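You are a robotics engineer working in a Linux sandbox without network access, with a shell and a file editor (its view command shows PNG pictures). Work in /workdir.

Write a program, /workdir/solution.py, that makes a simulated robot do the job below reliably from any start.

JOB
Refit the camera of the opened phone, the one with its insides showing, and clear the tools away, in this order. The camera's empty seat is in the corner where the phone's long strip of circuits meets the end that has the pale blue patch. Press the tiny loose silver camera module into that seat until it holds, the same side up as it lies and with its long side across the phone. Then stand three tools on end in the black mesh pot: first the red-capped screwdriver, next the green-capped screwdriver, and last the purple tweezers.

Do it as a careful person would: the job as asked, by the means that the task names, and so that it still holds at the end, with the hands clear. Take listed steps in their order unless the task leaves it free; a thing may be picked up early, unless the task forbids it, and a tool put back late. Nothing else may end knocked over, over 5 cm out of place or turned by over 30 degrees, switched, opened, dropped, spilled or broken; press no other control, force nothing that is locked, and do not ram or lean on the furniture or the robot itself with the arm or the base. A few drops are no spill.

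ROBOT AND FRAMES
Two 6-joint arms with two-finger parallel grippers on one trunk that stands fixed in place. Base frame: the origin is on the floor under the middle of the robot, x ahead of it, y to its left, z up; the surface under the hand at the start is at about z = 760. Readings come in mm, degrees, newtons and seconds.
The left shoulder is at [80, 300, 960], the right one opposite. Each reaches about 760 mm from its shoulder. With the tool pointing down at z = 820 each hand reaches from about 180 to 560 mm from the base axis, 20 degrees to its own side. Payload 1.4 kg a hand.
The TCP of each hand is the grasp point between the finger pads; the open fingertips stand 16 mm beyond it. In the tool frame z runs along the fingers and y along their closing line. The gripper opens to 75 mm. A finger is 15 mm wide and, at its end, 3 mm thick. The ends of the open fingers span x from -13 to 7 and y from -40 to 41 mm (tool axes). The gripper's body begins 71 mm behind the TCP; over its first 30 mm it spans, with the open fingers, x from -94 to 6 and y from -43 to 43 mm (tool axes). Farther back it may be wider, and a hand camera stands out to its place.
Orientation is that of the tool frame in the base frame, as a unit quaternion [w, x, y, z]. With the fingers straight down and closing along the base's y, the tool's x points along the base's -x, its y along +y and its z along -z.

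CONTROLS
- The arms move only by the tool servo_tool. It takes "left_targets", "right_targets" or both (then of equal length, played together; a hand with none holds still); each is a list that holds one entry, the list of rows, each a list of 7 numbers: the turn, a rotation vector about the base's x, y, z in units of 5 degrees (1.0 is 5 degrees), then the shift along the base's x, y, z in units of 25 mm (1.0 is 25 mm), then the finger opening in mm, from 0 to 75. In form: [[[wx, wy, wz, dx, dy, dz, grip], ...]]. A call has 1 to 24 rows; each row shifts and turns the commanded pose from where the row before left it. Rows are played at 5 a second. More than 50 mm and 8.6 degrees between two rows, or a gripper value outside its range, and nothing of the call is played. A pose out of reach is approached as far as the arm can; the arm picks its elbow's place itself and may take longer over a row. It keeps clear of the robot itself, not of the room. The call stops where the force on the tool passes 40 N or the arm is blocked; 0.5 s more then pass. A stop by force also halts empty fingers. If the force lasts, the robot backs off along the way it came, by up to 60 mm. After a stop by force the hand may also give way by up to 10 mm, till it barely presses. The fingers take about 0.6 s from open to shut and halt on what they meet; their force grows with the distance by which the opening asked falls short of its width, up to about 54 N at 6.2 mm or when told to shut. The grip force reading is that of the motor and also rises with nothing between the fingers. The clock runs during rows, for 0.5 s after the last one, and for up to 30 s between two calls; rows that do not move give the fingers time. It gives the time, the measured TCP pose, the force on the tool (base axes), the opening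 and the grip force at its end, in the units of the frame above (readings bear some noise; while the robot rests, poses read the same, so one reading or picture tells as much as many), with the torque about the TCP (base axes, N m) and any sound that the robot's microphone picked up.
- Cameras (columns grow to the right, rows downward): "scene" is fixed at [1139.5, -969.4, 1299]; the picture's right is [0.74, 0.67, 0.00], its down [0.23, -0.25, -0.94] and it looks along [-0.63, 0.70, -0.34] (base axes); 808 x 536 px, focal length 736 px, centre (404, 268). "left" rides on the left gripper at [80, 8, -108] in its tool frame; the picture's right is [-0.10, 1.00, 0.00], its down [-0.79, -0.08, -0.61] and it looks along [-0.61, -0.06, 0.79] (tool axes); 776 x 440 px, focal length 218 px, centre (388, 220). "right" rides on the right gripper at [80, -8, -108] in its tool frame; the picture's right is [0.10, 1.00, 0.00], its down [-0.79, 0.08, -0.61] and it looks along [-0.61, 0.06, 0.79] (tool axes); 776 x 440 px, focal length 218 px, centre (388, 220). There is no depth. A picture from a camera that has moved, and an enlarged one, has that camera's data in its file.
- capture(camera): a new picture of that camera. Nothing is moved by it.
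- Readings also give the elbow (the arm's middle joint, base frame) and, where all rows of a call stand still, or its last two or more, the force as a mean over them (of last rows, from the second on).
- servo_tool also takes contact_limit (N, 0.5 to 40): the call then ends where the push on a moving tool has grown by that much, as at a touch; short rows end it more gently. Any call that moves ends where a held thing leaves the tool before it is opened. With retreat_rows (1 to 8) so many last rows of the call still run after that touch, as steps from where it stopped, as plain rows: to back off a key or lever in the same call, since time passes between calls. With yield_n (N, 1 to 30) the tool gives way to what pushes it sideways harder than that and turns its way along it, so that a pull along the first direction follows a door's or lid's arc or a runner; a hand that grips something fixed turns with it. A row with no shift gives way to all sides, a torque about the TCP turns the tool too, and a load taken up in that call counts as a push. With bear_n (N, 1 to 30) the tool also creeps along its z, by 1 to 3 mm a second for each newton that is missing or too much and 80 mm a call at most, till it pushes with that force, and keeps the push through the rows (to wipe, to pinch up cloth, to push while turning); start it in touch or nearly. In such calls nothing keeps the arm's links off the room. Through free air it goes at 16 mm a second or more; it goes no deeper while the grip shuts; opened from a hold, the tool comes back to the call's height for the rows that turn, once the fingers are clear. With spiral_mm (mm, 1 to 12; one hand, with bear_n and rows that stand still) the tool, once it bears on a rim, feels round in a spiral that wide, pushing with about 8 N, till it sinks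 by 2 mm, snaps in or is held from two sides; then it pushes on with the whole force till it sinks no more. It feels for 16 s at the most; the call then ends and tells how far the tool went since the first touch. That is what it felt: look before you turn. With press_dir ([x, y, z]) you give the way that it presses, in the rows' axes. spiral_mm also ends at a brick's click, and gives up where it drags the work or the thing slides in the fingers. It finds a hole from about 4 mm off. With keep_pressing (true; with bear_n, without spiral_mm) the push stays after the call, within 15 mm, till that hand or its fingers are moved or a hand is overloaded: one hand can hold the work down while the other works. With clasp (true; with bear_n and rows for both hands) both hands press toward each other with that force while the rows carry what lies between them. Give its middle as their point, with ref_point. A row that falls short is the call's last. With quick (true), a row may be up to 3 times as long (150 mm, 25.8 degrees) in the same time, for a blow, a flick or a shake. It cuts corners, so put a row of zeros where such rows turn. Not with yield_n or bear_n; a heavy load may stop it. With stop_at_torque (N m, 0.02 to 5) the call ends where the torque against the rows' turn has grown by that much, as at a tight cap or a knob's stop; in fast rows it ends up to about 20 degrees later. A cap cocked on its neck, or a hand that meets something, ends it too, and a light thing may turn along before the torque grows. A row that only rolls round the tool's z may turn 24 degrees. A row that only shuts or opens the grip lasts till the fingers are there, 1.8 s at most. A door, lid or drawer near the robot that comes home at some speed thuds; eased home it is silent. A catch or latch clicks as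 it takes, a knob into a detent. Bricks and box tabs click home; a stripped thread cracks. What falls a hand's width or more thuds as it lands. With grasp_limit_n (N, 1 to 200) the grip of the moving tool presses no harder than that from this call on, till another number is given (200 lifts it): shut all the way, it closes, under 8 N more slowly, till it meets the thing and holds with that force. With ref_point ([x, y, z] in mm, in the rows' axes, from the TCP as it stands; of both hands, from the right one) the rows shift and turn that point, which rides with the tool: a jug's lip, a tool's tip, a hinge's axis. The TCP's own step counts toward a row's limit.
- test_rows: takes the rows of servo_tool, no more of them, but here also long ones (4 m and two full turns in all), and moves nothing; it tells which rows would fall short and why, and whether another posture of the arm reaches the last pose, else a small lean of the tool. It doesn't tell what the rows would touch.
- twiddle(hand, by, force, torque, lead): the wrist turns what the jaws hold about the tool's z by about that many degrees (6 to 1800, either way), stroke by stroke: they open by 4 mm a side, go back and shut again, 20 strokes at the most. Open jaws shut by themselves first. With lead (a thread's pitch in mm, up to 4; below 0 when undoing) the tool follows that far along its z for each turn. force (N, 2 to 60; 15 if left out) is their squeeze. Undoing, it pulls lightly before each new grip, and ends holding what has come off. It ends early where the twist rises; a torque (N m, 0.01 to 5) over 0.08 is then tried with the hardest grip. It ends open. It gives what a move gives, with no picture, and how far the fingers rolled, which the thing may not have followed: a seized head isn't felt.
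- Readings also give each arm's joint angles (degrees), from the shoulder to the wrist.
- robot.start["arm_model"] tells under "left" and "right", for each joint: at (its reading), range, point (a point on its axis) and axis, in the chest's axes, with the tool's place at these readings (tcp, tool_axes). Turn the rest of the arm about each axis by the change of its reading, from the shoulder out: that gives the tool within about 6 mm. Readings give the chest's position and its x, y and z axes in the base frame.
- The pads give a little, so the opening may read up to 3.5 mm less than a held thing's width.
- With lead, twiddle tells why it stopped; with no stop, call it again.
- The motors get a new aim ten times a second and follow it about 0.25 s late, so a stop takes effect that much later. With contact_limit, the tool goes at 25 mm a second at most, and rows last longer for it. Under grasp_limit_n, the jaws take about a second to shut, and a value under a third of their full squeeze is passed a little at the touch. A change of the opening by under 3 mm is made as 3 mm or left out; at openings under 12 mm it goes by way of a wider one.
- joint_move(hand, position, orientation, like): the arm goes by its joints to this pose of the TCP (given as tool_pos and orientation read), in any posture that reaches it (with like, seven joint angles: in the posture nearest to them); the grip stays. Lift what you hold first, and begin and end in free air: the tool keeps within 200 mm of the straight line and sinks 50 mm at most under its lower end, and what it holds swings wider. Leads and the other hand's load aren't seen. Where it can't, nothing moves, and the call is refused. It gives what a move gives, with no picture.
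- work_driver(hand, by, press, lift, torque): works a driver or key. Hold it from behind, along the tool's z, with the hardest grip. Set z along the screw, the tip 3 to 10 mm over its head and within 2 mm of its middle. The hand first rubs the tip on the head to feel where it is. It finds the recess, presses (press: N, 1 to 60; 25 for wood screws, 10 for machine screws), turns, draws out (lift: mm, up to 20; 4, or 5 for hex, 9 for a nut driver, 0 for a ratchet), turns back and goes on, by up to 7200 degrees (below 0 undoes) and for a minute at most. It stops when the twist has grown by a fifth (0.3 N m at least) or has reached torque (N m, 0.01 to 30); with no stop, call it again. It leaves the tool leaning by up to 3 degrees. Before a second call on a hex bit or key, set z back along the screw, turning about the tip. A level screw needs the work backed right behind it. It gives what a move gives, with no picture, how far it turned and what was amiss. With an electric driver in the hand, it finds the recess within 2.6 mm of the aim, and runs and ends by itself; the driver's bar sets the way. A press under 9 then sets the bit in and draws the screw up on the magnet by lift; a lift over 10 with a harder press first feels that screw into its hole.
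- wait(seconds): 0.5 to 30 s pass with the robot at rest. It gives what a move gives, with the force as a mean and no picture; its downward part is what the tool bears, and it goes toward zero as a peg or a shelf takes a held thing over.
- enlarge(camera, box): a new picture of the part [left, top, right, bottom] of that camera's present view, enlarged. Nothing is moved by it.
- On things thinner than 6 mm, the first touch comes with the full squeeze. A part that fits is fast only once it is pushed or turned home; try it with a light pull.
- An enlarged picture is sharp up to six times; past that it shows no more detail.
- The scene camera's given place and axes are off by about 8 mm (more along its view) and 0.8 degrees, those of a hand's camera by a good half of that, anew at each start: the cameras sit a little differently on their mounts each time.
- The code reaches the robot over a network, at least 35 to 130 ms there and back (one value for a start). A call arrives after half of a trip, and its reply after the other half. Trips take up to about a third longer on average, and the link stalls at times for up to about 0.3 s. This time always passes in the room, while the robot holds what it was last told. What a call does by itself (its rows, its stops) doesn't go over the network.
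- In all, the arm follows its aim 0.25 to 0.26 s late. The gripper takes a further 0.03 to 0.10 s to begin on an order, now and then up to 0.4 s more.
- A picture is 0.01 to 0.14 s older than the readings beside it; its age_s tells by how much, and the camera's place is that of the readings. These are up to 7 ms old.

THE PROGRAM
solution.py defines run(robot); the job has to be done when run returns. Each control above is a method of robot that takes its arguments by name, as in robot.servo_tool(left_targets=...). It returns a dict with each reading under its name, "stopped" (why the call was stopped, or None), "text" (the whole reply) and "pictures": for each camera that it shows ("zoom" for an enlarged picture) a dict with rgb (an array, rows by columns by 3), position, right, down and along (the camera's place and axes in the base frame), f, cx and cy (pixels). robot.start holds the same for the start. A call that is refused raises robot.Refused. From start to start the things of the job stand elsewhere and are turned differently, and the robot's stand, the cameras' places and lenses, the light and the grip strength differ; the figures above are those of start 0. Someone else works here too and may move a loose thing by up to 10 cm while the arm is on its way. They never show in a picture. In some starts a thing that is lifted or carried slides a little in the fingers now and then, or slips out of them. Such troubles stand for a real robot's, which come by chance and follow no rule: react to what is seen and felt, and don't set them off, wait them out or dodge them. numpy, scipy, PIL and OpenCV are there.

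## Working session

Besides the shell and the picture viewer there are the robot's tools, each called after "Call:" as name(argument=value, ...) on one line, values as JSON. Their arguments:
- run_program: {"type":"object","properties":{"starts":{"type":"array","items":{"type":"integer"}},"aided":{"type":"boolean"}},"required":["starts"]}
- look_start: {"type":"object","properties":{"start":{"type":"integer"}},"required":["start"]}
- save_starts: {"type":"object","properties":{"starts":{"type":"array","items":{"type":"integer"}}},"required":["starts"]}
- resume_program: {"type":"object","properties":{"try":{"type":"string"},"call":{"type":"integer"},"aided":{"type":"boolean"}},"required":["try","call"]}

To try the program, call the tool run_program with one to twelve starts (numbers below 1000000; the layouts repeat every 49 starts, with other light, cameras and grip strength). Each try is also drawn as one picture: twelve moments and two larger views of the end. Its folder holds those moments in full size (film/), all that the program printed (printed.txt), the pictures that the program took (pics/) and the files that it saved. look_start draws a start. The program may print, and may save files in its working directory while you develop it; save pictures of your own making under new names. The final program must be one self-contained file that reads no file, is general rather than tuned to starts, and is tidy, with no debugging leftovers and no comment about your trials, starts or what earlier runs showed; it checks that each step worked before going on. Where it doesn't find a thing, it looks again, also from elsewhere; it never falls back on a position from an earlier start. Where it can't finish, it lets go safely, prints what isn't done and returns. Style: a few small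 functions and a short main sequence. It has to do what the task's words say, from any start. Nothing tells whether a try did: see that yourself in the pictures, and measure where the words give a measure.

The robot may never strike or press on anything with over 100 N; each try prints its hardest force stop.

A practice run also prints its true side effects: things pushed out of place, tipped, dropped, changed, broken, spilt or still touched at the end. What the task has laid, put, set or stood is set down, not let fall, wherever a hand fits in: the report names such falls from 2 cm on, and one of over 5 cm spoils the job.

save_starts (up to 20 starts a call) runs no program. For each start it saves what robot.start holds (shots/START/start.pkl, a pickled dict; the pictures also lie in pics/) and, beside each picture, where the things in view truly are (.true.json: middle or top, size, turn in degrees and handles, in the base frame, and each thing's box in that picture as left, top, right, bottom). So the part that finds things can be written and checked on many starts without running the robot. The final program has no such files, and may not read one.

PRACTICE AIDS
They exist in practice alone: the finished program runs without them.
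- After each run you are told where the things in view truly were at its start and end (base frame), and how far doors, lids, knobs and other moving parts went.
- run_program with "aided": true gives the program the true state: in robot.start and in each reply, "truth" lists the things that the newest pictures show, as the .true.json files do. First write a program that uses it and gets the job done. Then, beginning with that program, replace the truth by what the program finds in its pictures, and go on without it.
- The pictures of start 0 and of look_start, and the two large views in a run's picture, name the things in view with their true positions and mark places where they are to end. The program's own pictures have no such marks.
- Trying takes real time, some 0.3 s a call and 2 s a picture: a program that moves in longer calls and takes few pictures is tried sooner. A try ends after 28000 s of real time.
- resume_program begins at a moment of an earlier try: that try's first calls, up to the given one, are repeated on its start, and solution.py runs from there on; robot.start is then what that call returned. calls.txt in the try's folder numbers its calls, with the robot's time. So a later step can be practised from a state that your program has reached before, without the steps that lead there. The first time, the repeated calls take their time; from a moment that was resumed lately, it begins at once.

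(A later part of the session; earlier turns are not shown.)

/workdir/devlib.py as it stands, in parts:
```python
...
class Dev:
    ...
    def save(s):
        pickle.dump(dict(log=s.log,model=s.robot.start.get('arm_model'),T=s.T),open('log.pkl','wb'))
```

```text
truly, at the start (base frame, mm): opened phone middle [399.0, -140.0, 763.0], turned -92.0 degrees; red-capped screwdriver middle [428.0, -267.0, 766.0], turned 87.0 degrees; pen pot middle [599.0, -186.0, 809.0], turned 32.0 degrees; green-capped screwdriver middle [432.0, -310.0, 766.0], turned 87.0 degrees; purple tweezers middle [553.0, -313.0, 766.0], turned 39.0 degrees; steel pry card middle [413.0, -310.0, 760.0], turned -138.0 degrees; green swivel cap middle [493.0, -302.0, 770.0], turned to -2.9 degrees (shut 0.0, open 360.0); red swivel cap middle [489.0, -259.0, 770.0], turned to -2.9 degrees (shut 0.0, open 360.0); heating plate switch middle [413.0, -418.0, 780.0], turned to -11.0 degrees (shut -11.0, open 11.0); steel tweezers leg middle [498.0, -329.0, 763.0], turned to -0.0 degrees (shut 0.0, open 1.0); steel tweezers middle [493.0, -325.0, 763.0], turned -154.0 degrees; purple tweezers leg middle [549.0, -313.0, 766.0], turned to -0.0 degrees (shut 0.0, open 1.0); camera module middle [490.0, -170.0, 761.0], turned -82.0 degrees; tape roll middle [566.0, -370.0, 770.0], turned -160.0 degrees; bubble wrap middle [582.0, -366.0, 761.0], its own corners [[533.0, -314.0, 761.0], [527.0, -410.0, 761.0], [631.0, -418.0, 761.0], [637.0, -322.0, 761.0]], 100% lying open; screen heating plate middle [511.0, -494.0, 771.0], turned -93.0 degrees
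truly, at the end (base frame, mm): opened phone middle [399.0, -140.0, 763.0], turned -92.0 degrees; red-capped screwdriver middle [608.0, -168.0, 820.0], turned 54.0 degrees; pen pot middle [599.0, -186.0, 809.0], turned 32.0 degrees; green-capped screwdriver middle [603.0, -187.0, 814.0], turned -31.0 degrees; purple tweezers middle [597.0, -183.0, 819.0], turned 175.0 degrees; steel pry card middle [413.0, -310.0, 760.0], turned -138.0 degrees; heating plate switch middle [413.0, -418.0, 780.0], turned to -11.0 degrees (shut -11.0, open 11.0); steel tweezers leg middle [498.0, -329.0, 763.0], turned to -0.0 degrees (shut 0.0, open 1.0); steel tweezers middle [493.0, -325.0, 763.0], turned -153.0 degrees; white phone middle [456.0, 79.0, 765.0], turned -85.0 degrees; yellowed phone case middle [456.0, 79.0, 765.0], turned -85.0 degrees; tape roll middle [566.0, -370.0, 770.0], turned -160.0 degrees; purple tweezers leg middle [597.0, -186.0, 821.0], turned to -0.0 degrees (shut 0.0, open 1.0); bubble wrap middle [582.0, -366.0, 761.0], its own corners [[533.0, -314.0, 761.0], [527.0, -410.0, 761.0], [630.0, -418.0, 761.0], [637.0, -322.0, 761.0]], 100% lying open; green swivel cap middle [632.0, -203.0, 866.0], turned to -9.1 degrees (shut 0.0, open 360.0); heating plate dial middle [414.0, -541.0, 788.0], turned to 0.0 degrees (shut 0.0, open 240.0)
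truly, parts that move: green swivel cap turns from 0 (shut) to 360 (open) degrees: -2.9 at the start, -10 to -2.9 on the way, -9.1 at the end; red swivel cap turns from 0 (shut) to 360 (open) degrees: -2.9 at the start, -3.6 to -1 on the way, -1.7 at the end; heating plate switch turns from -11 (shut) to 11 (open) degrees: -11 at the start, -11 to -11 on the way, -11 at the end; steel tweezers leg turns from 0 (shut) to 1 (open) degrees: -0 at the start, -0 to -0 on the way, -0 at the end; purple tweezers leg turns from 0 (shut) to 1 (open) degrees: -0 at the start, -0 to 1.1 on the way, -0 at the end; heating plate dial turns from 0 (shut) to 240 (open) degrees: 0 at the start, 0 to 0 on the way, 0 at the end; cracked black phone side key slides from 0 (shut) to 1 (open) mm: -0 at the start, -0 to -0 on the way, -0 at the end; white phone side key slides from 0 (shut) to 1 (open) mm: -0 at the start, -0 to -0 on the way, -0 at the end
The job is done.

start 337: the program ran to its end; ended at 487 s after 351 calls; force stops 0; side effects: none; picture: runs/049_start337/film.png
truly, at the start (base frame, mm): opened phone middle [351.0, -146.0, 763.0], turned 81.0 degrees; red-capped screwdriver middle [428.0, -267.0, 766.0], turned 87.0 degrees; pen pot middle [592.0, -186.0, 809.0], turned -179.0 degrees; green-capped screwdriver middle [432.0, -310.0, 766.0], turned 87.0 degrees; purple tweezers middle [553.0, -313.0, 766.0], turned 39.0 degrees; steel pry card middle [413.0, -310.0, 760.0], turned -138.0 degrees; green swivel cap middle [493.0, -302.0, 770.0], turned to -2.9 degrees (shut 0.0, open 360.0); red swivel cap middle [489.0, -259.0, 770.0], turned to -2.9 degrees (shut 0.0, open 360.0); heating plate switch middle [413.0, -418.0, 780.0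], turned to -11.0 degrees (shut -11.0, open 11.0); steel tweezers leg middle [498.0, -329.0, 763.0], turned to -0.0 degrees (shut 0.0, open 1.0); steel tweezers middle [493.0, -325.0, 763.0], turned -154.0 degrees; purple tweezers leg middle [549.0, -313.0, 766.0], turned to -0.0 degrees (shut 0.0, open 1.0); opened phone side key middle [307.0, -180.0, 764.0], slid to -0.0 (shut 0.0, open 1.0); camera module middle [490.0, -170.0, 761.0], turned -82.0 degrees; tape roll middle [566.0, -370.0, 770.0], turned -160.0 degrees; bubble wrap middle [582.0, -366.0, 761.0], its own corners [[533.0, -314.0, 761.0], [527.0, -410.0, 761.0], [631.0, -418.0, 761.0], [637.0, -322.0, 761.0]], 100% lying open
truly, at the end (base frame, mm): opened phone middle [351.0, -146.0, 763.0], turned 81.0 degrees; red-capped screwdriver middle [608.0, -187.0, 813.0], turned -35.0 degrees; pen pot middle [596.0, -185.0, 809.0], turned -180.0 degrees; green-capped screwdriver middle [596.0, -186.0, 813.0], turned 46.0 degrees; purple tweezers middle [590.0, -184.0, 821.0], turned -162.0 degrees; steel pry card middle [413.0, -311.0, 760.0], turned -138.0 degrees; heating plate switch middle [413.0, -418.0, 780.0], turned to -11.0 degrees (shut -11.0, open 11.0); camera module middle [322.0, -211.0, 763.0], turned -100.0 degrees; steel tweezers leg middle [498.0, -329.0, 763.0], turned to -0.0 degrees (shut 0.0, open 1.0); steel tweezers middle [493.0, -325.0, 763.0], turned -154.0 degrees; white phone middle [456.0, 79.0, 765.0], turned -85.0 degrees; yellowed phone case middle [456.0, 79.0, 765.0], turned -85.0 degrees; tape roll middle [567.0, -370.0, 770.0], turned -160.0 degrees; purple tweezers leg middle [592.0, -186.0, 823.0], turned to -0.0 degrees (shut 0.0, open 1.0); green swivel cap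 middle [625.0, -206.0, 864.0], turned to 0.5 degrees (shut 0.0, open 360.0); bubble wrap middle [582.0, -366.0, 761.0], its own corners [[534.0, -315.0, 761.0], [527.0, -410.0, 761.0], [631.0, -418.0, 761.0], [637.0, -322.0, 761.0]], 100% lying open
truly, parts that move: green swivel cap turns from 0 (shut) to 360 (open) degrees: -2.9 at the start, -3.2 to 0.5 on the way, 0.5 at the end; red swivel cap turns from 0 (shut) to 360 (open) degrees: -2.9 at the start, -2.9 to 7.4 on the way, 4.4 at the end; heating plate switch turns from -11 (shut) to 11 (open) degrees: -11 at the start, -11 to -11 on the way, -11 at the end; steel tweezers leg turns from 0 (shut) to 1 (open) degrees: -0 at the start, -0 to -0 on the way, -0 at the end; purple tweezers leg turns from 0 (shut) to 1 (open) degrees: -0 at the start, -0 to 1.1 on the way, -0 at the end; opened phone side key slides from 0 (shut) to 1 (open) mm: -0 at the start, -0 to -0 on the way, -0 at the end; heating plate dial turns from 0 (shut) to 240 (open) degrees: 0 at the start, 0 to 0 on the way, 0 at the end; white phone side key slides from 0 (shut) to 1 (open) mm: -0 at the start, -0 to -0 on the way, -0 at the end
The job is done.

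start 338: the program ran to its end; ended at 626 s after 448 calls; force stops 0; side effects: none; picture: runs/049_start338/film.png
truly, at the start (base frame, mm): opened phone middle [357.0, -100.0, 763.0], turned 179.0 degrees; red-capped screwdriver middle [378.0, -267.0, 766.0], turned 87.0 degrees; pen pot middle [516.0, -180.0, 809.0], turned -86.0 degrees; green-capped screwdriver middle [382.0, -310.0, 766.0], turned 87.0 degrees; purple tweezers middle [503.0, -313.0, 766.0], turned 39.0 degrees; green swivel cap middle [443.0, -302.0, 770.0], turned to -2.9 degrees (shut 0.0, open 360.0); red swivel cap middle [439.0, -259.0, 770.0], turned to -2.9 degrees (shut 0.0, open 360.0); steel pry card middle [363.0, -310.0, 760.0], turned -138.0 degrees; steel tweezers leg middle [448.0, -329.0, 763.0], turned to -0.0 degrees (shut 0.0, open 1.0); steel tweezers middle [443.0, -325.0, 763.0], turned -154.0 degrees; purple tweezers leg middle [499.0, -313.0, 766.0], turned to -0.0 degrees (shut 0.0, open 1.0); heating plate switch middle [363.0, -418.0, 780.0], turned to -11.0 degrees (shut -11.0, open 11.0); tape roll middle [516.0, -370.0, 770.0], turned -160.0 degrees; camera module middle [440.0, -170.0, 761.0], turned -82.0 degrees; bubble wrap middle [532.0, -366.0, 761.0], its own corners [[483.0, -314.0, 761.0], [477.0, -410.0, 761.0], [581.0, -418.0, 761.0], [587.0, -322.0, 761.0]], 100% lying open; opened phone side key middle [396.0, -138.0, 764.0], slid to -0.0 (shut 0.0, open 1.0)
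truly, at the end (base frame, mm): opened phone middle [357.0, -100.0, 763.0], turned 179.0 degrees; red-capped screwdriver middle [524.0, -165.0, 818.0], turned 82.0 degrees; pen pot middle [517.0, -180.0, 809.0], turned -86.0 degrees; green-capped screwdriver middle [520.0, -180.0, 813.0], turned -127.0 degrees; purple tweezers middle [513.0, -178.0, 819.0], turned -162.0 degrees; steel pry card middle [363.0, -310.0, 760.0], turned -138.0 degrees; steel tweezers leg middle [448.0, -329.0, 763.0], turned to -0.0 degrees (shut 0.0, open 1.0); steel tweezers middle [443.0, -325.0, 763.0], turned -154.0 degrees; green swivel cap middle [550.0, -196.0, 865.0], turned to -31.9 degrees (shut 0.0, open 360.0); purple tweezers leg middle [515.0, -181.0, 822.0], turned to -0.0 degrees (shut 0.0, open 1.0); heating plate switch middle [363.0, -418.0, 780.0], turned to -11.0 degrees (shut -11.0, open 11.0); red swivel cap middle [535.0, -144.0, 876.0], turned to -13.2 degrees (shut 0.0, open 360.0); tape roll middle [516.0, -370.0, 770.0], turned -160.0 degrees; bubble wrap middle [532.0, -366.0, 761.0], its own corners [[483.0, -314.0, 761.0], [477.0, -410.0, 761.0], [580.0, -418.0, 761.0], [587.0, -322.0, 761.0]], 100% lying open; white phone middle [406.0, 79.0, 765.0], turned -85.0 degrees; camera module middle [425.0, -120.0, 763.0], turned -1.0 degrees
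truly, parts that move: green swivel cap turns from 0 (shut) to 360 (open) degrees: -2.9 at the start, -32.2 to -2.6 on the way, -31.9 at the end; red swivel cap turns from 0 (shut) to 360 (open) degrees: -2.9 at the start, -13.2 to -2.9 on the way, -13.2 at the end; steel tweezers leg turns from 0 (shut) to 1 (open) degrees: -0 at the start, -0 to -0 on the way, -0 at the end; purple tweezers leg turns from 0 (shut) to 1 (open) degrees: -0 at the start, -0 to 1.1 on the way, -0 at the end; heating plate switch turns from -11 (shut) to 11 (open) degrees: -11 at the start, -11 to -11 on the way, -11 at the end; opened phone side key slides from 0 (shut) to 1 (open) mm: -0 at the start, -0 to -0 on the way, -0 at the end; heating plate dial turns from 0 (shut) to 240 (open) degrees: 0 at the start, 0 to 0 on the way, 0 at the end; cracked black phone side key slides from 0 (shut) to 1 (open) mm: -0 at the start, -0 to -0 on the way, -0 at the end
The job is done.

start 339: the program ran to its end; ended at 595 s after 409 calls; force stops 0; side effects: none; picture: runs/049_start339/film.png
truly, at the start (base frame, mm): opened phone middle [431.0, -103.0, 763.0], turned -7.0 degrees; red-capped screwdriver middle [428.0, -267.0, 766.0], turned 87.0 degrees; pen pot middle [585.0, -161.0, 809.0], turned 127.0 degrees; green-capped screwdriver middle [432.0, -310.0, 766.0], turned 87.0 degrees; purple tweezers middle [553.0, -313.0, 766.0], turned 39.0 degrees; steel pry card middle [413.0, -310.0, 760.0], turned -138.0 degrees; green swivel cap middle [493.0, -302.0, 770.0], turned to -2.9 degrees (shut 0.0, open 360.0); red swivel cap middle [489.0, -259.0, 770.0], turned to -2.9 degrees (shut 0.0, open 360.0); heating plate switch middle [413.0, -418.0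, 780.0], turned to -11.0 degrees (shut -11.0, open 11.0); steel tweezers leg middle [498.0, -329.0, 763.0], turned to -0.0 degrees (shut 0.0, open 1.0); steel tweezers middle [493.0, -325.0, 763.0], turned -154.0 degrees; purple tweezers leg middle [549.0, -313.0, 766.0], turned to -0.0 degrees (shut 0.0, open 1.0); camera module middle [490.0, -170.0, 761.0], turned -82.0 degrees; tape roll middle [566.0, -370.0, 770.0], turned -160.0 degrees; bubble wrap middle [582.0, -366.0, 761.0], its own corners [[533.0, -314.0, 761.0], [527.0, -410.0, 761.0], [631.0, -418.0, 761.0], [637.0, -322.0, 761.0]], 100% lying open; screen heating plate middle [511.0, -494.0, 771.0], turned -93.0 degrees
truly, at the end (base frame, mm): opened phone middle [431.0, -103.0, 763.0], turned -7.0 degrees; red-capped screwdriver middle [597.0, -162.0, 813.0], turned -130.0 degrees; pen pot middle [586.0, -161.0, 809.0], turned 127.0 degrees; green-capped screwdriver middle [584.0, -173.0, 813.0], turned 52.0 degrees; purple tweezers middle [585.0, -157.0, 819.0], turned 172.0 degrees; steel pry card middle [413.0, -310.0, 760.0], turned -138.0 degrees; heating plate switch middle [413.0, -418.0, 780.0], turned to -11.0 degrees (shut -11.0, open 11.0); steel tweezers leg middle [498.0, -329.0, 763.0], turned to -0.0 degrees (shut 0.0, open 1.0); steel tweezers middle [493.0, -325.0, 763.0], turned -154.0 degrees; tape roll middle [566.0, -370.0, 770.0], turned -160.0 degrees; white phone middle [456.0, 79.0, 765.0], turned -85.0 degrees; yellowed phone case middle [456.0, 79.0, 765.0], turned -85.0 degrees; purple tweezers leg middle [588.0, -160.0, 820.0], turned to 0.1 degrees (shut 0.0, open 1.0); green swivel cap middle [619.0, -174.0, 864.0], turned to -12.0 degrees (shut 0.0, open 360.0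); bubble wrap middle [582.0, -366.0, 761.0], its own corners [[533.0, -314.0, 761.0], [527.0, -410.0, 761.0], [631.0, -418.0, 761.0], [637.0, -322.0, 761.0]], 100% lying open; red swivel cap middle [599.0, -127.0, 864.0], turned to 50.2 degrees (shut 0.0, open 360.0)
truly, parts that move: green swivel cap turns from 0 (shut) to 360 (open) degrees: -2.9 at the start, -12 to -0.5 on the way, -12 at the end; red swivel cap turns from 0 (shut) to 360 (open) degrees: -2.9 at the start, -3 to 50.4 on the way, 50.2 at the end; heating plate switch turns from -11 (shut) to 11 (open) degrees: -11 at the start, -11 to -11 on the way, -11 at the end; steel tweezers leg turns from 0 (shut) to 1 (open) degrees: -0 at the start, -0 to -0 on the way, -0 at the end; purple tweezers leg turns from 0 (shut) to 1 (open) degrees: -0 at the start, -0 to 1.1 on the way, 0.1 at the end; heating plate dial turns from 0 (shut) to 240 (open) degrees: 0 at the start, 0 to 0 on the way, 0 at the end; cracked black phone side key slides from 0 (shut) to 1 (open) mm: -0 at the start, -0 to -0 on the way, -0 at the end; white phone side key slides from 0 (shut) to 1 (open) mm: -0 at the start, -0 to -0 on the way, -0 at the end
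Trying again: the seat is not where it should be
The job is done.

start 340: the program ran to its end; ended at 569 s after 411 calls; force stops 0; side effects: none; picture: runs/049_start340/film.png
truly, at the start (base frame, mm): opened phone middle [283.0, -155.0, 763.0], turned 97.0 degrees; red-capped screwdriver middle [378.0, -267.0, 766.0], turned 87.0 degrees; pen pot middle [527.0, -158.0, 809.0], turned -126.0 degrees; green-capped screwdriver middle [382.0, -310.0, 766.0], turned 87.0 degrees; purple tweezers middle [503.0, -313.0, 766.0], turned 39.0 degrees; green swivel cap middle [443.0, -302.0, 770.0], turned to -2.9 degrees (shut 0.0, open 360.0); steel pry card middle [363.0, -310.0, 760.0], turned -138.0 degrees; red swivel cap middle [439.0, -259.0, 770.0], turned to -2.9 degrees (shut 0.0, open 360.0); steel tweezers leg middle [448.0, -329.0, 763.0], turned to -0.0 degrees (shut 0.0, open 1.0); steel tweezers middle [443.0, -325.0, 763.0], turned -154.0 degrees; purple tweezers leg middle [499.0, -313.0, 766.0], turned to -0.0 degrees (shut 0.0, open 1.0); heating plate switch middle [363.0, -418.0, 780.0], turned to -11.0 degrees (shut -11.0, open 11.0); tape roll middle [516.0, -370.0, 770.0], turned -160.0 degrees; camera module middle [440.0, -170.0, 761.0], turned -82.0 degrees; bubble wrap middle [532.0, -366.0, 761.0], its own corners [[483.0, -314.0, 761.0], [477.0, -410.0, 761.0], [581.0, -418.0, 761.0], [587.0, -322.0, 761.0]], 100% lying open; screen heating plate middle [461.0, -494.0, 771.0], turned -93.0 degrees
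truly, at the end (base frame, mm): opened phone middle [283.0, -155.0, 763.0], turned 97.0 degrees; red-capped screwdriver middle [539.0, -161.0, 813.0], turned 53.0 degrees; pen pot middle [529.0, -158.0, 809.0], turned -126.0 degrees; green-capped screwdriver middle [527.0, -167.0, 813.0], turned 25.0 degrees; purple tweezers middle [527.0, -156.0, 817.0], turned 177.0 degrees; steel pry card middle [363.0, -310.0, 760.0], turned -138.0 degrees; steel tweezers leg middle [448.0, -329.0, 763.0], turned to -0.0 degrees (shut 0.0, open 1.0); steel tweezers middle [443.0, -325.0, 763.0], turned -154.0 degrees; heating plate switch middle [363.0, -418.0, 780.0], turned to -11.0 degrees (shut -11.0, open 11.0); camera module middle [273.0, -225.0, 763.0], turned -83.0 degrees; green swivel cap middle [561.0, -172.0, 865.0], turned to 0.8 degrees (shut 0.0, open 360.0); purple tweezers leg middle [529.0, -159.0, 820.0], turned to -0.0 degrees (shut 0.0, open 1.0); tape roll middle [516.0, -370.0, 770.0], turned -160.0 degrees; red swivel cap middle [549.0, -128.0, 864.0], turned to 7.8 degrees (shut 0.0, open 360.0); bubble wrap middle [532.0, -366.0, 761.0], its own corners [[483.0, -314.0, 761.0], [477.0, -410.0, 761.0], [581.0, -418.0, 761.0], [587.0, -322.0, 761.0]], 100% lying open; white phone middle [406.0, 79.0, 765.0], turned -85.0 degrees
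truly, parts that move: green swivel cap turns from 0 (shut) to 360 (open) degrees: -2.9 at the start, -2.9 to 4.8 on the way, 0.8 at the end; red swivel cap turns from 0 (shut) to 360 (open) degrees: -2.9 at the start, -2.9 to 14.3 on the way, 7.8 at the end; steel tweezers leg turns from 0 (shut) to 1 (open) degrees: -0 at the start, -0 to -0 on the way, -0 at the end; purple tweezers leg turns from 0 (shut) to 1 (open) degrees: -0 at the start, -0 to 1.1 on the way, -0 at the end; heating plate switch turns from -11 (shut) to 11 (open) degrees: -11 at the start, -11 to -11 on the way, -11 at the end; heating plate dial turns from 0 (shut) to 240 (open) degrees: 0 at the start, 0 to 0 on the way, 0 at the end; opened phone side key slides from 0 (shut) to 1 (open) mm: -0 at the start, -0 to -0 on the way, -0 at the end; cracked black phone side key slides from 0 (shut) to 1 (open) mm: -0 at the start, -0 to -0 on the way, -0 at the end
Trying again: the camera module is not where it should be
The job is done.

start 341: the program ran to its end; ended at 437 s after 306 calls; force stops 0; side effects: none; picture: runs/049_start341/film.png
truly, at the start (base frame, mm): opened phone middle [381.0, -189.0, 763.0], turned 177.0 degrees; red-capped screwdriver middle [428.0, -267.0, 766.0], turned 87.0 degrees; pen pot middle [586.0, -152.0, 809.0], turned -174.0 degrees; green-capped screwdriver middle [432.0, -310.0, 766.0], turned 87.0 degrees; purple tweezers middle [376.0, -376.0, 764.0], turned 173.0 degrees; steel pry card middle [413.0, -310.0, 760.0], turned -138.0 degrees; purple tweezers leg middle [378.0, -379.0, 764.0], turned to -0.0 degrees (shut 0.0, open 1.0); green swivel cap middle [493.0, -302.0, 770.0], turned to -2.9 degrees (shut 0.0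, open 360.0); red swivel cap middle [489.0, -259.0, 770.0], turned to -2.9 degrees (shut 0.0, open 360.0); heating plate switch middle [413.0, -418.0, 780.0], turned to -11.0 degrees (shut -11.0, open 11.0); steel tweezers leg middle [498.0, -329.0, 763.0], turned to -0.0 degrees (shut 0.0, open 1.0); steel tweezers middle [493.0, -325.0, 763.0], turned -154.0 degrees; camera module middle [490.0, -170.0, 761.0], turned -82.0 degrees; tape roll middle [566.0, -370.0, 770.0], turned -160.0 degrees; bubble wrap middle [582.0, -366.0, 761.0], its own corners [[533.0, -314.0, 761.0], [527.0, -410.0, 761.0], [630.0, -418.0, 761.0], [637.0, -322.0, 761.0]], 100% lying open; screen heating plate middle [511.0, -494.0, 771.0], turned -93.0 degrees
truly, at the end (base frame, mm): opened phone middle [381.0, -189.0, 763.0], turned 177.0 degrees; red-capped screwdriver middle [599.0, -134.0, 820.0], turned 62.0 degrees; pen pot middle [590.0, -152.0, 809.0], turned -174.0 degrees; green-capped screwdriver middle [591.0, -150.0, 813.0], turned -129.0 degrees; purple tweezers middle [585.0, -154.0, 820.0], turned 179.0 degrees; steel pry card middle [413.0, -310.0, 760.0], turned -138.0 degrees; opened phone side key middle [419.0, -229.0, 764.0], slid to -0.0 (shut 0.0, open 1.0); heating plate switch middle [413.0, -418.0, 780.0], turned to -11.0 degrees (shut -11.0, open 11.0); camera module middle [449.0, -211.0, 763.0], turned -4.0 degrees; steel tweezers leg middle [498.0, -329.0, 763.0], turned to -0.0 degrees (shut 0.0, open 1.0); steel tweezers middle [493.0, -325.0, 763.0], turned -154.0 degrees; white phone middle [456.0, 79.0, 765.0], turned -85.0 degrees; yellowed phone case middle [456.0, 79.0, 765.0], turned -85.0 degrees; tape roll middle [566.0, -370.0, 770.0],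 turned -160.0 degrees; bubble wrap middle [582.0, -366.0, 761.0], its own corners [[533.0, -314.0, 761.0], [527.0, -410.0, 761.0], [630.0, -418.0, 761.0], [637.0, -322.0, 761.0]], 100% lying open; purple tweezers leg middle [587.0, -157.0, 822.0], turned to -0.0 degrees (shut 0.0, open 1.0)
truly, parts that move: purple tweezers leg turns from 0 (shut) to 1 (open) degrees: -0 at the start, -0 to -0 on the way, -0 at the end; green swivel cap turns from 0 (shut) to 360 (open) degrees: -2.9 at the start, -2.9 to 33.7 on the way, 33.7 at the end; red swivel cap turns from 0 (shut) to 360 (open) degrees: -2.9 at the start, -3.9 to 3.3 on the way, 3.3 at the end; heating plate switch turns from -11 (shut) to 11 (open) degrees: -11 at the start, -11 to -11 on the way, -11 at the end; steel tweezers leg turns from 0 (shut) to 1 (open) degrees: -0 at the start, -0 to -0 on the way, -0 at the end; heating plate dial turns from 0 (shut) to 240 (open) degrees: 0 at the start, 0 to 0 on the way, 0 at the end; cracked black phone side key slides from 0 (shut) to 1 (open) mm: -0 at the start, -0 to -0 on the way, -0 at the end; white phone side key slides from 0 (shut) to 1 (open) mm: -0 at the start, -0 to -0 on the way, -0 at the end
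The job is done.
```

```bash
cd /workdir; ls runs/049_start331 runs/049_start331/pics runs/049_start331/film; cat runs/049_start331/printed.txt; cat runs/049_start331/calls.txt | tail -80; cmp solution.py tmp/final_v10.py && echo same
```

```text
runs/049_start331:
calls.txt
film
film.png
pics
printed.txt
solution.py

runs/049_start331/film:
00_0s.png
01_41s.png
02_73s.png
03_110s.png
04_147s.png
05_194s.png
06_237s.png
07_295s.png
08_372s.png
09_424s.png
10_449s.png
11_488s.png

runs/049_start331/pics:
000_left.json
000_left.png
000_right.json
000_right.png
000_scene.json
000_scene.png
004_right.json
004_right.png
008_right.json
008_right.png
012_right.json
012_right.png
017_right.json
017_right.png
020_right.json
020_right.png
024_right.json
024_right.png
027_right.json
027_right.png
033_right.json
033_right.png
038_right.json
038_right.png
043_right.json
043_right.png
048_right.json
048_right.png
052_right.json
052_right.png
056_right.json
056_right.png
057_scene.json
057_scene.png
061_right.json
061_right.png
065_right.json
065_right.png
068_right.json
068_right.png
072_right.json
072_right.png
076_scene.json
076_scene.png
079_zoom.json
079_zoom.png
089_scene.json
089_scene.png
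099_zoom.json
099_zoom.png
114_zoom.json
114_zoom.png
121_zoom.json
121_zoom.png
135_zoom.json
135_zoom.png
139_right.json
139_right.png
140_scene.json
140_scene.png
144_right.json
144_right.png
147_right.json
147_right.png
151_right.json
151_right.png
154_right.json
154_right.png
158_scene.json
158_scene.png
161_zoom.json
161_zoom.png
169_scene.json
169_scene.png
174_scene.json
174_scene.png
179_scene.json
179_scene.png
189_right.json
189_right.png
190_scene.json
190_scene.png
193_right.json
193_right.png
196_right.json
196_right.png
199_right.json
199_right.png
203_right.json
203_right.png
207_right.json
207_right.png
208_scene.json
208_scene.png
212_right.json
212_right.png
216_right.json
216_right.png
219_right.json
219_right.png
223_right.json
223_right.png
226_scene.json
226_scene.png
229_zoom.json
229_zoom.png
237_scene.json
237_scene.png
242_scene.json
242_scene.png
246_scene.json
246_scene.png
254_right.json
254_right.png
255_scene.json
255_scene.png
258_right.json
258_right.png
261_right.json
261_right.png
264_right.json
264_right.png
268_right.json
268_right.png
272_right.json
272_right.png
273_scene.json
273_scene.png
277_right.json
277_right.png
280_right.json
280_right.png
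283_right.json
283_right.png
287_right.json
287_right.png
294_scene.json
294_scene.png
298_zoom.json
298_zoom.png
306_scene.json
306_scene.png
329_right.json
329_right.png
330_scene.json
330_scene.png
333_right.json
333_right.png
336_right.json
336_right.png
339_right.json
339_right.png
342_right.json
342_right.png
346_scene.json
346_scene.png
350_zoom.json
350_zoom.png
358_scene.json
358_scene.png
364_scene.json
364_scene.png
367_scene.json
367_scene.png
374_right.json
374_right.png
375_scene.json
375_scene.png
378_right.json
378_right.png
381_right.json
381_right.png
385_right.json
385_right.png
388_right.json
388_right.png
The job is done.
278 374.2 s servo_tool
279 377.4 s servo_tool
280 379.3 s servo_tool
281 380.1 s servo_tool
282 381.1 s servo_tool
283 381.9 s servo_tool
284 382.6 s servo_tool
285 383.4 s servo_tool
286 384.2 s servo_tool
287 385.0 s servo_tool
288 386.7 s servo_tool
289 387.9 s servo_tool
290 389.1 s servo_tool
291 390.1 s servo_tool
292 392.4 s servo_tool
293 393.2 s servo_tool
294 398.6 s servo_tool
295 399.6 s servo_tool
296 400.5 s servo_tool
297 401.6 s wait
298 401.7 s capture
299 401.8 s capture
300 404.7 s servo_tool
301 405.8 s wait
302 405.9 s capture
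303 407.7 s servo_tool
304 408.7 s wait
305 408.8 s capture
306 410.8 s servo_tool
307 411.8 s wait
308 411.9 s capture
309 414.3 s servo_tool
310 415.4 s wait
311 415.4 s capture
312 418.8 s servo_tool
313 423.9 s servo_tool
314 424.0 s capture
315 426.6 s servo_tool
316 427.4 s servo_tool
317 428.4 s wait
318 428.5 s enlarge
319 429.6 s servo_tool
320 430.3 s servo_tool
321 431.1 s servo_tool
322 431.9 s servo_tool
323 433.6 s servo_tool
324 434.4 s servo_tool
325 436.0 s servo_tool
326 436.0 s capture
327 438.4 s servo_tool
328 439.2 s servo_tool
329 444.6 s servo_tool
330 447.6 s servo_tool
331 448.5 s servo_tool
332 448.6 s capture
333 453.9 s servo_tool
334 455.4 s servo_tool
335 455.5 s capture
336 456.9 s servo_tool
337 458.1 s servo_tool
338 459.1 s servo_tool
339 460.8 s servo_tool
340 466.0 s servo_tool
341 467.1 s wait
342 467.1 s capture
343 467.2 s capture
344 470.2 s servo_tool
345 471.2 s wait
346 471.3 s capture
347 473.1 s servo_tool
348 474.2 s wait
349 474.2 s capture
350 477.0 s servo_tool
351 478.1 s wait
352 479.1 s wait
353 479.2 s capture
354 481.8 s servo_tool
355 482.9 s wait
356 482.9 s capture
357 487.6 s servo_tool
same
```

View /workdir/runs/049_start331/film.png

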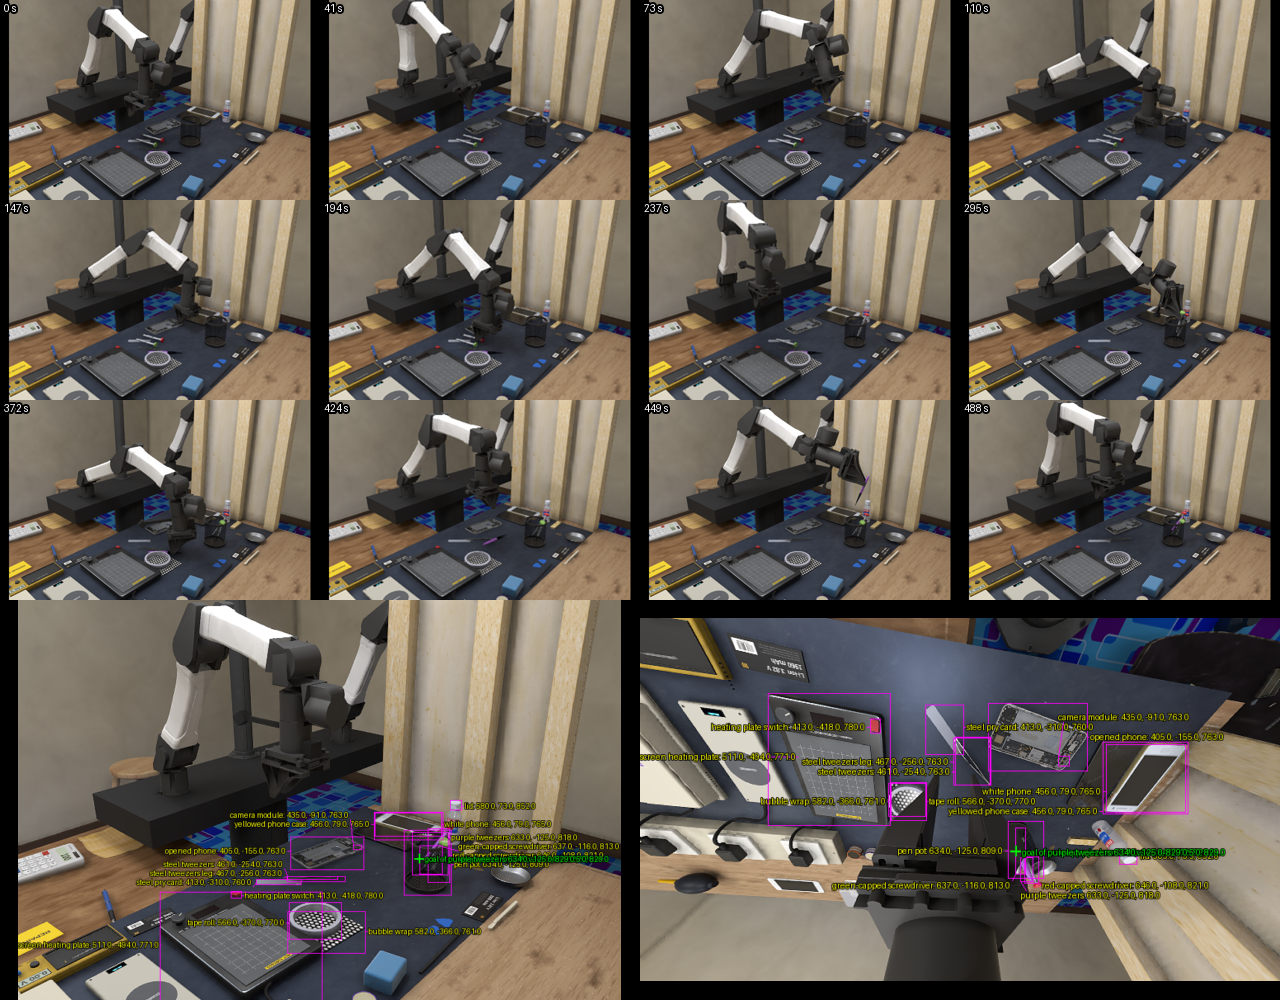

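```bash
cd /workdir; cat sheet.py; sed -n 195,330p runs/049_start331/calls.txt | awk '{printf "%s | ", $0} END {print ""}'; python - <<'E'
from PIL import Image, ImageDraw
import glob
fs=sorted(glob.glob('runs/049_start331/pics/*_scene.png'))
W=420
ims=[]
for f in fs:
    im=Image.open(f).convert('RGB').crop((300,270,620,470)).resize((W,262),Image.LANCZOS)
    ImageDraw.Draw(im).text((3,3),f.split('/')[-1],fill=(255,255,0))
    ims.append(im)
n=4
S=Image.new('RGB',(W*n,262*((len(ims)+n-1)//n)))
for i,im in enumerate(ims): S.paste(im,((i%n)*W,(i//n)*262))
S.save('tmp/a.png'); print(S.size)
E
```

```text
import cv2,sys,numpy as np,os
def sheet(ims,cols=4,w=388,h=220,out='tmp/a.png',names=None):
    o=[]
    for i,m in enumerate(ims):
        k=min(w/m.shape[1],h/m.shape[0]); r=cv2.resize(m,None,fx=k,fy=k,interpolation=cv2.INTER_AREA if k<1 else cv2.INTER_CUBIC)
        c=np.zeros((h,w,3),np.uint8); c[:min(h,r.shape[0]),:min(w,r.shape[1])]=r[:h,:w]
        if names: cv2.putText(c,str(names[i]),(3,14),0,.45,(0,255,255))
        o.append(c)
    while len(o)%cols: o.append(o[0]*0)
    cv2.imwrite(out,np.vstack([np.hstack(o[i:i+cols]) for i in range(0,len(o),cols)]))
if __name__=='__main__':
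    cols,w=int(sys.argv[1]),int(sys.argv[2]); fs=sys.argv[3:]
    sheet([cv2.imread(f) for f in fs],cols,w,w*440//776,names=[os.path.basename(f)[:-4] for f in fs])
195 260.1 s capture | 196 263.2 s servo_tool | 197 266.4 s servo_tool | 198 266.4 s capture | 199 269.2 s servo_tool | 200 270.3 s wait | 201 270.4 s enlarge | 202 271.6 s servo_tool | 203 272.4 s servo_tool | 204 273.1 s servo_tool | 205 273.9 s servo_tool | 206 275.7 s servo_tool | 207 276.5 s servo_tool | 208 278.2 s servo_tool | 209 278.3 s capture | 210 280.7 s servo_tool | 211 286.1 s servo_tool | 212 287.3 s servo_tool | 213 288.0 s servo_tool | 214 288.1 s capture | 215 293.1 s servo_tool | 216 293.9 s servo_tool | 217 295.3 s servo_tool | 218 295.4 s capture | 219 296.8 s servo_tool | 220 297.9 s servo_tool | 221 298.9 s servo_tool | 222 300.5 s servo_tool | 223 305.7 s servo_tool | 224 306.4 s servo_tool | 225 307.5 s wait | 226 307.6 s capture | 227 307.6 s capture | 228 310.2 s servo_tool | 229 311.3 s wait | 230 311.4 s capture | 231 314.1 s servo_tool | 232 315.2 s wait | 233 315.3 s capture | 234 317.5 s servo_tool | 235 318.5 s wait | 236 318.6 s capture | 237 321.2 s servo_tool | 238 322.0 s servo_tool | 239 323.0 s wait | 240 323.1 s capture | 241 328.4 s servo_tool | 242 329.5 s wait | 243 329.6 s capture | 244 329.6 s capture | 245 331.6 s servo_tool | 246 332.4 s servo_tool | 247 333.5 s wait | 248 333.5 s capture | 249 336.1 s servo_tool | 250 337.2 s wait | 251 337.2 s capture | 252 339.2 s servo_tool | 253 340.3 s wait | 254 340.4 s capture | 255 342.8 s servo_tool | 256 343.5 s servo_tool | 257 344.6 s wait | 258 344.7 s capture | 259 350.1 s servo_tool | 260 355.5 s servo_tool | 261 356.5 s servo_tool | 262 357.5 s servo_tool | 263 358.4 s servo_tool | 264 358.5 s capture | 265 361.1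 s servo_tool | 266 362.3 s servo_tool | 267 363.3 s wait | 268 363.4 s enlarge | 269 364.5 s servo_tool | 270 365.2 s servo_tool | 271 366.0 s servo_tool | 272 366.8 s servo_tool | 273 368.6 s servo_tool | 274 369.3 s servo_tool | 275 371.5 s servo_tool | 276 371.6 s capture | 277 373.2 s servo_tool | 278 374.2 s servo_tool | 279 377.4 s servo_tool | 280 379.3 s servo_tool | 281 380.1 s servo_tool | 282 381.1 s servo_tool | 283 381.9 s servo_tool | 284 382.6 s servo_tool | 285 383.4 s servo_tool | 286 384.2 s servo_tool | 287 385.0 s servo_tool | 288 386.7 s servo_tool | 289 387.9 s servo_tool | 290 389.1 s servo_tool | 291 390.1 s servo_tool | 292 392.4 s servo_tool | 293 393.2 s servo_tool | 294 398.6 s servo_tool | 295 399.6 s servo_tool | 296 400.5 s servo_tool | 297 401.6 s wait | 298 401.7 s capture | 299 401.8 s capture | 300 404.7 s servo_tool | 301 405.8 s wait | 302 405.9 s capture | 303 407.7 s servo_tool | 304 408.7 s wait | 305 408.8 s capture | 306 410.8 s servo_tool | 307 411.8 s wait | 308 411.9 s capture | 309 414.3 s servo_tool | 310 415.4 s wait | 311 415.4 s capture | 312 418.8 s servo_tool | 313 423.9 s servo_tool | 314 424.0 s capture | 315 426.6 s servo_tool | 316 427.4 s servo_tool | 317 428.4 s wait | 318 428.5 s enlarge | 319 429.6 s servo_tool | 320 430.3 s servo_tool | 321 431.1 s servo_tool | 322 431.9 s servo_tool | 323 433.6 s servo_tool | 324 434.4 s servo_tool | 325 436.0 s servo_tool | 326 436.0 s capture | 327 438.4 s servo_tool | 328 439.2 s servo_tool | 329 444.6 s servo_tool | 330 447.6 s servo_tool | 
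(1680, 1834)
```

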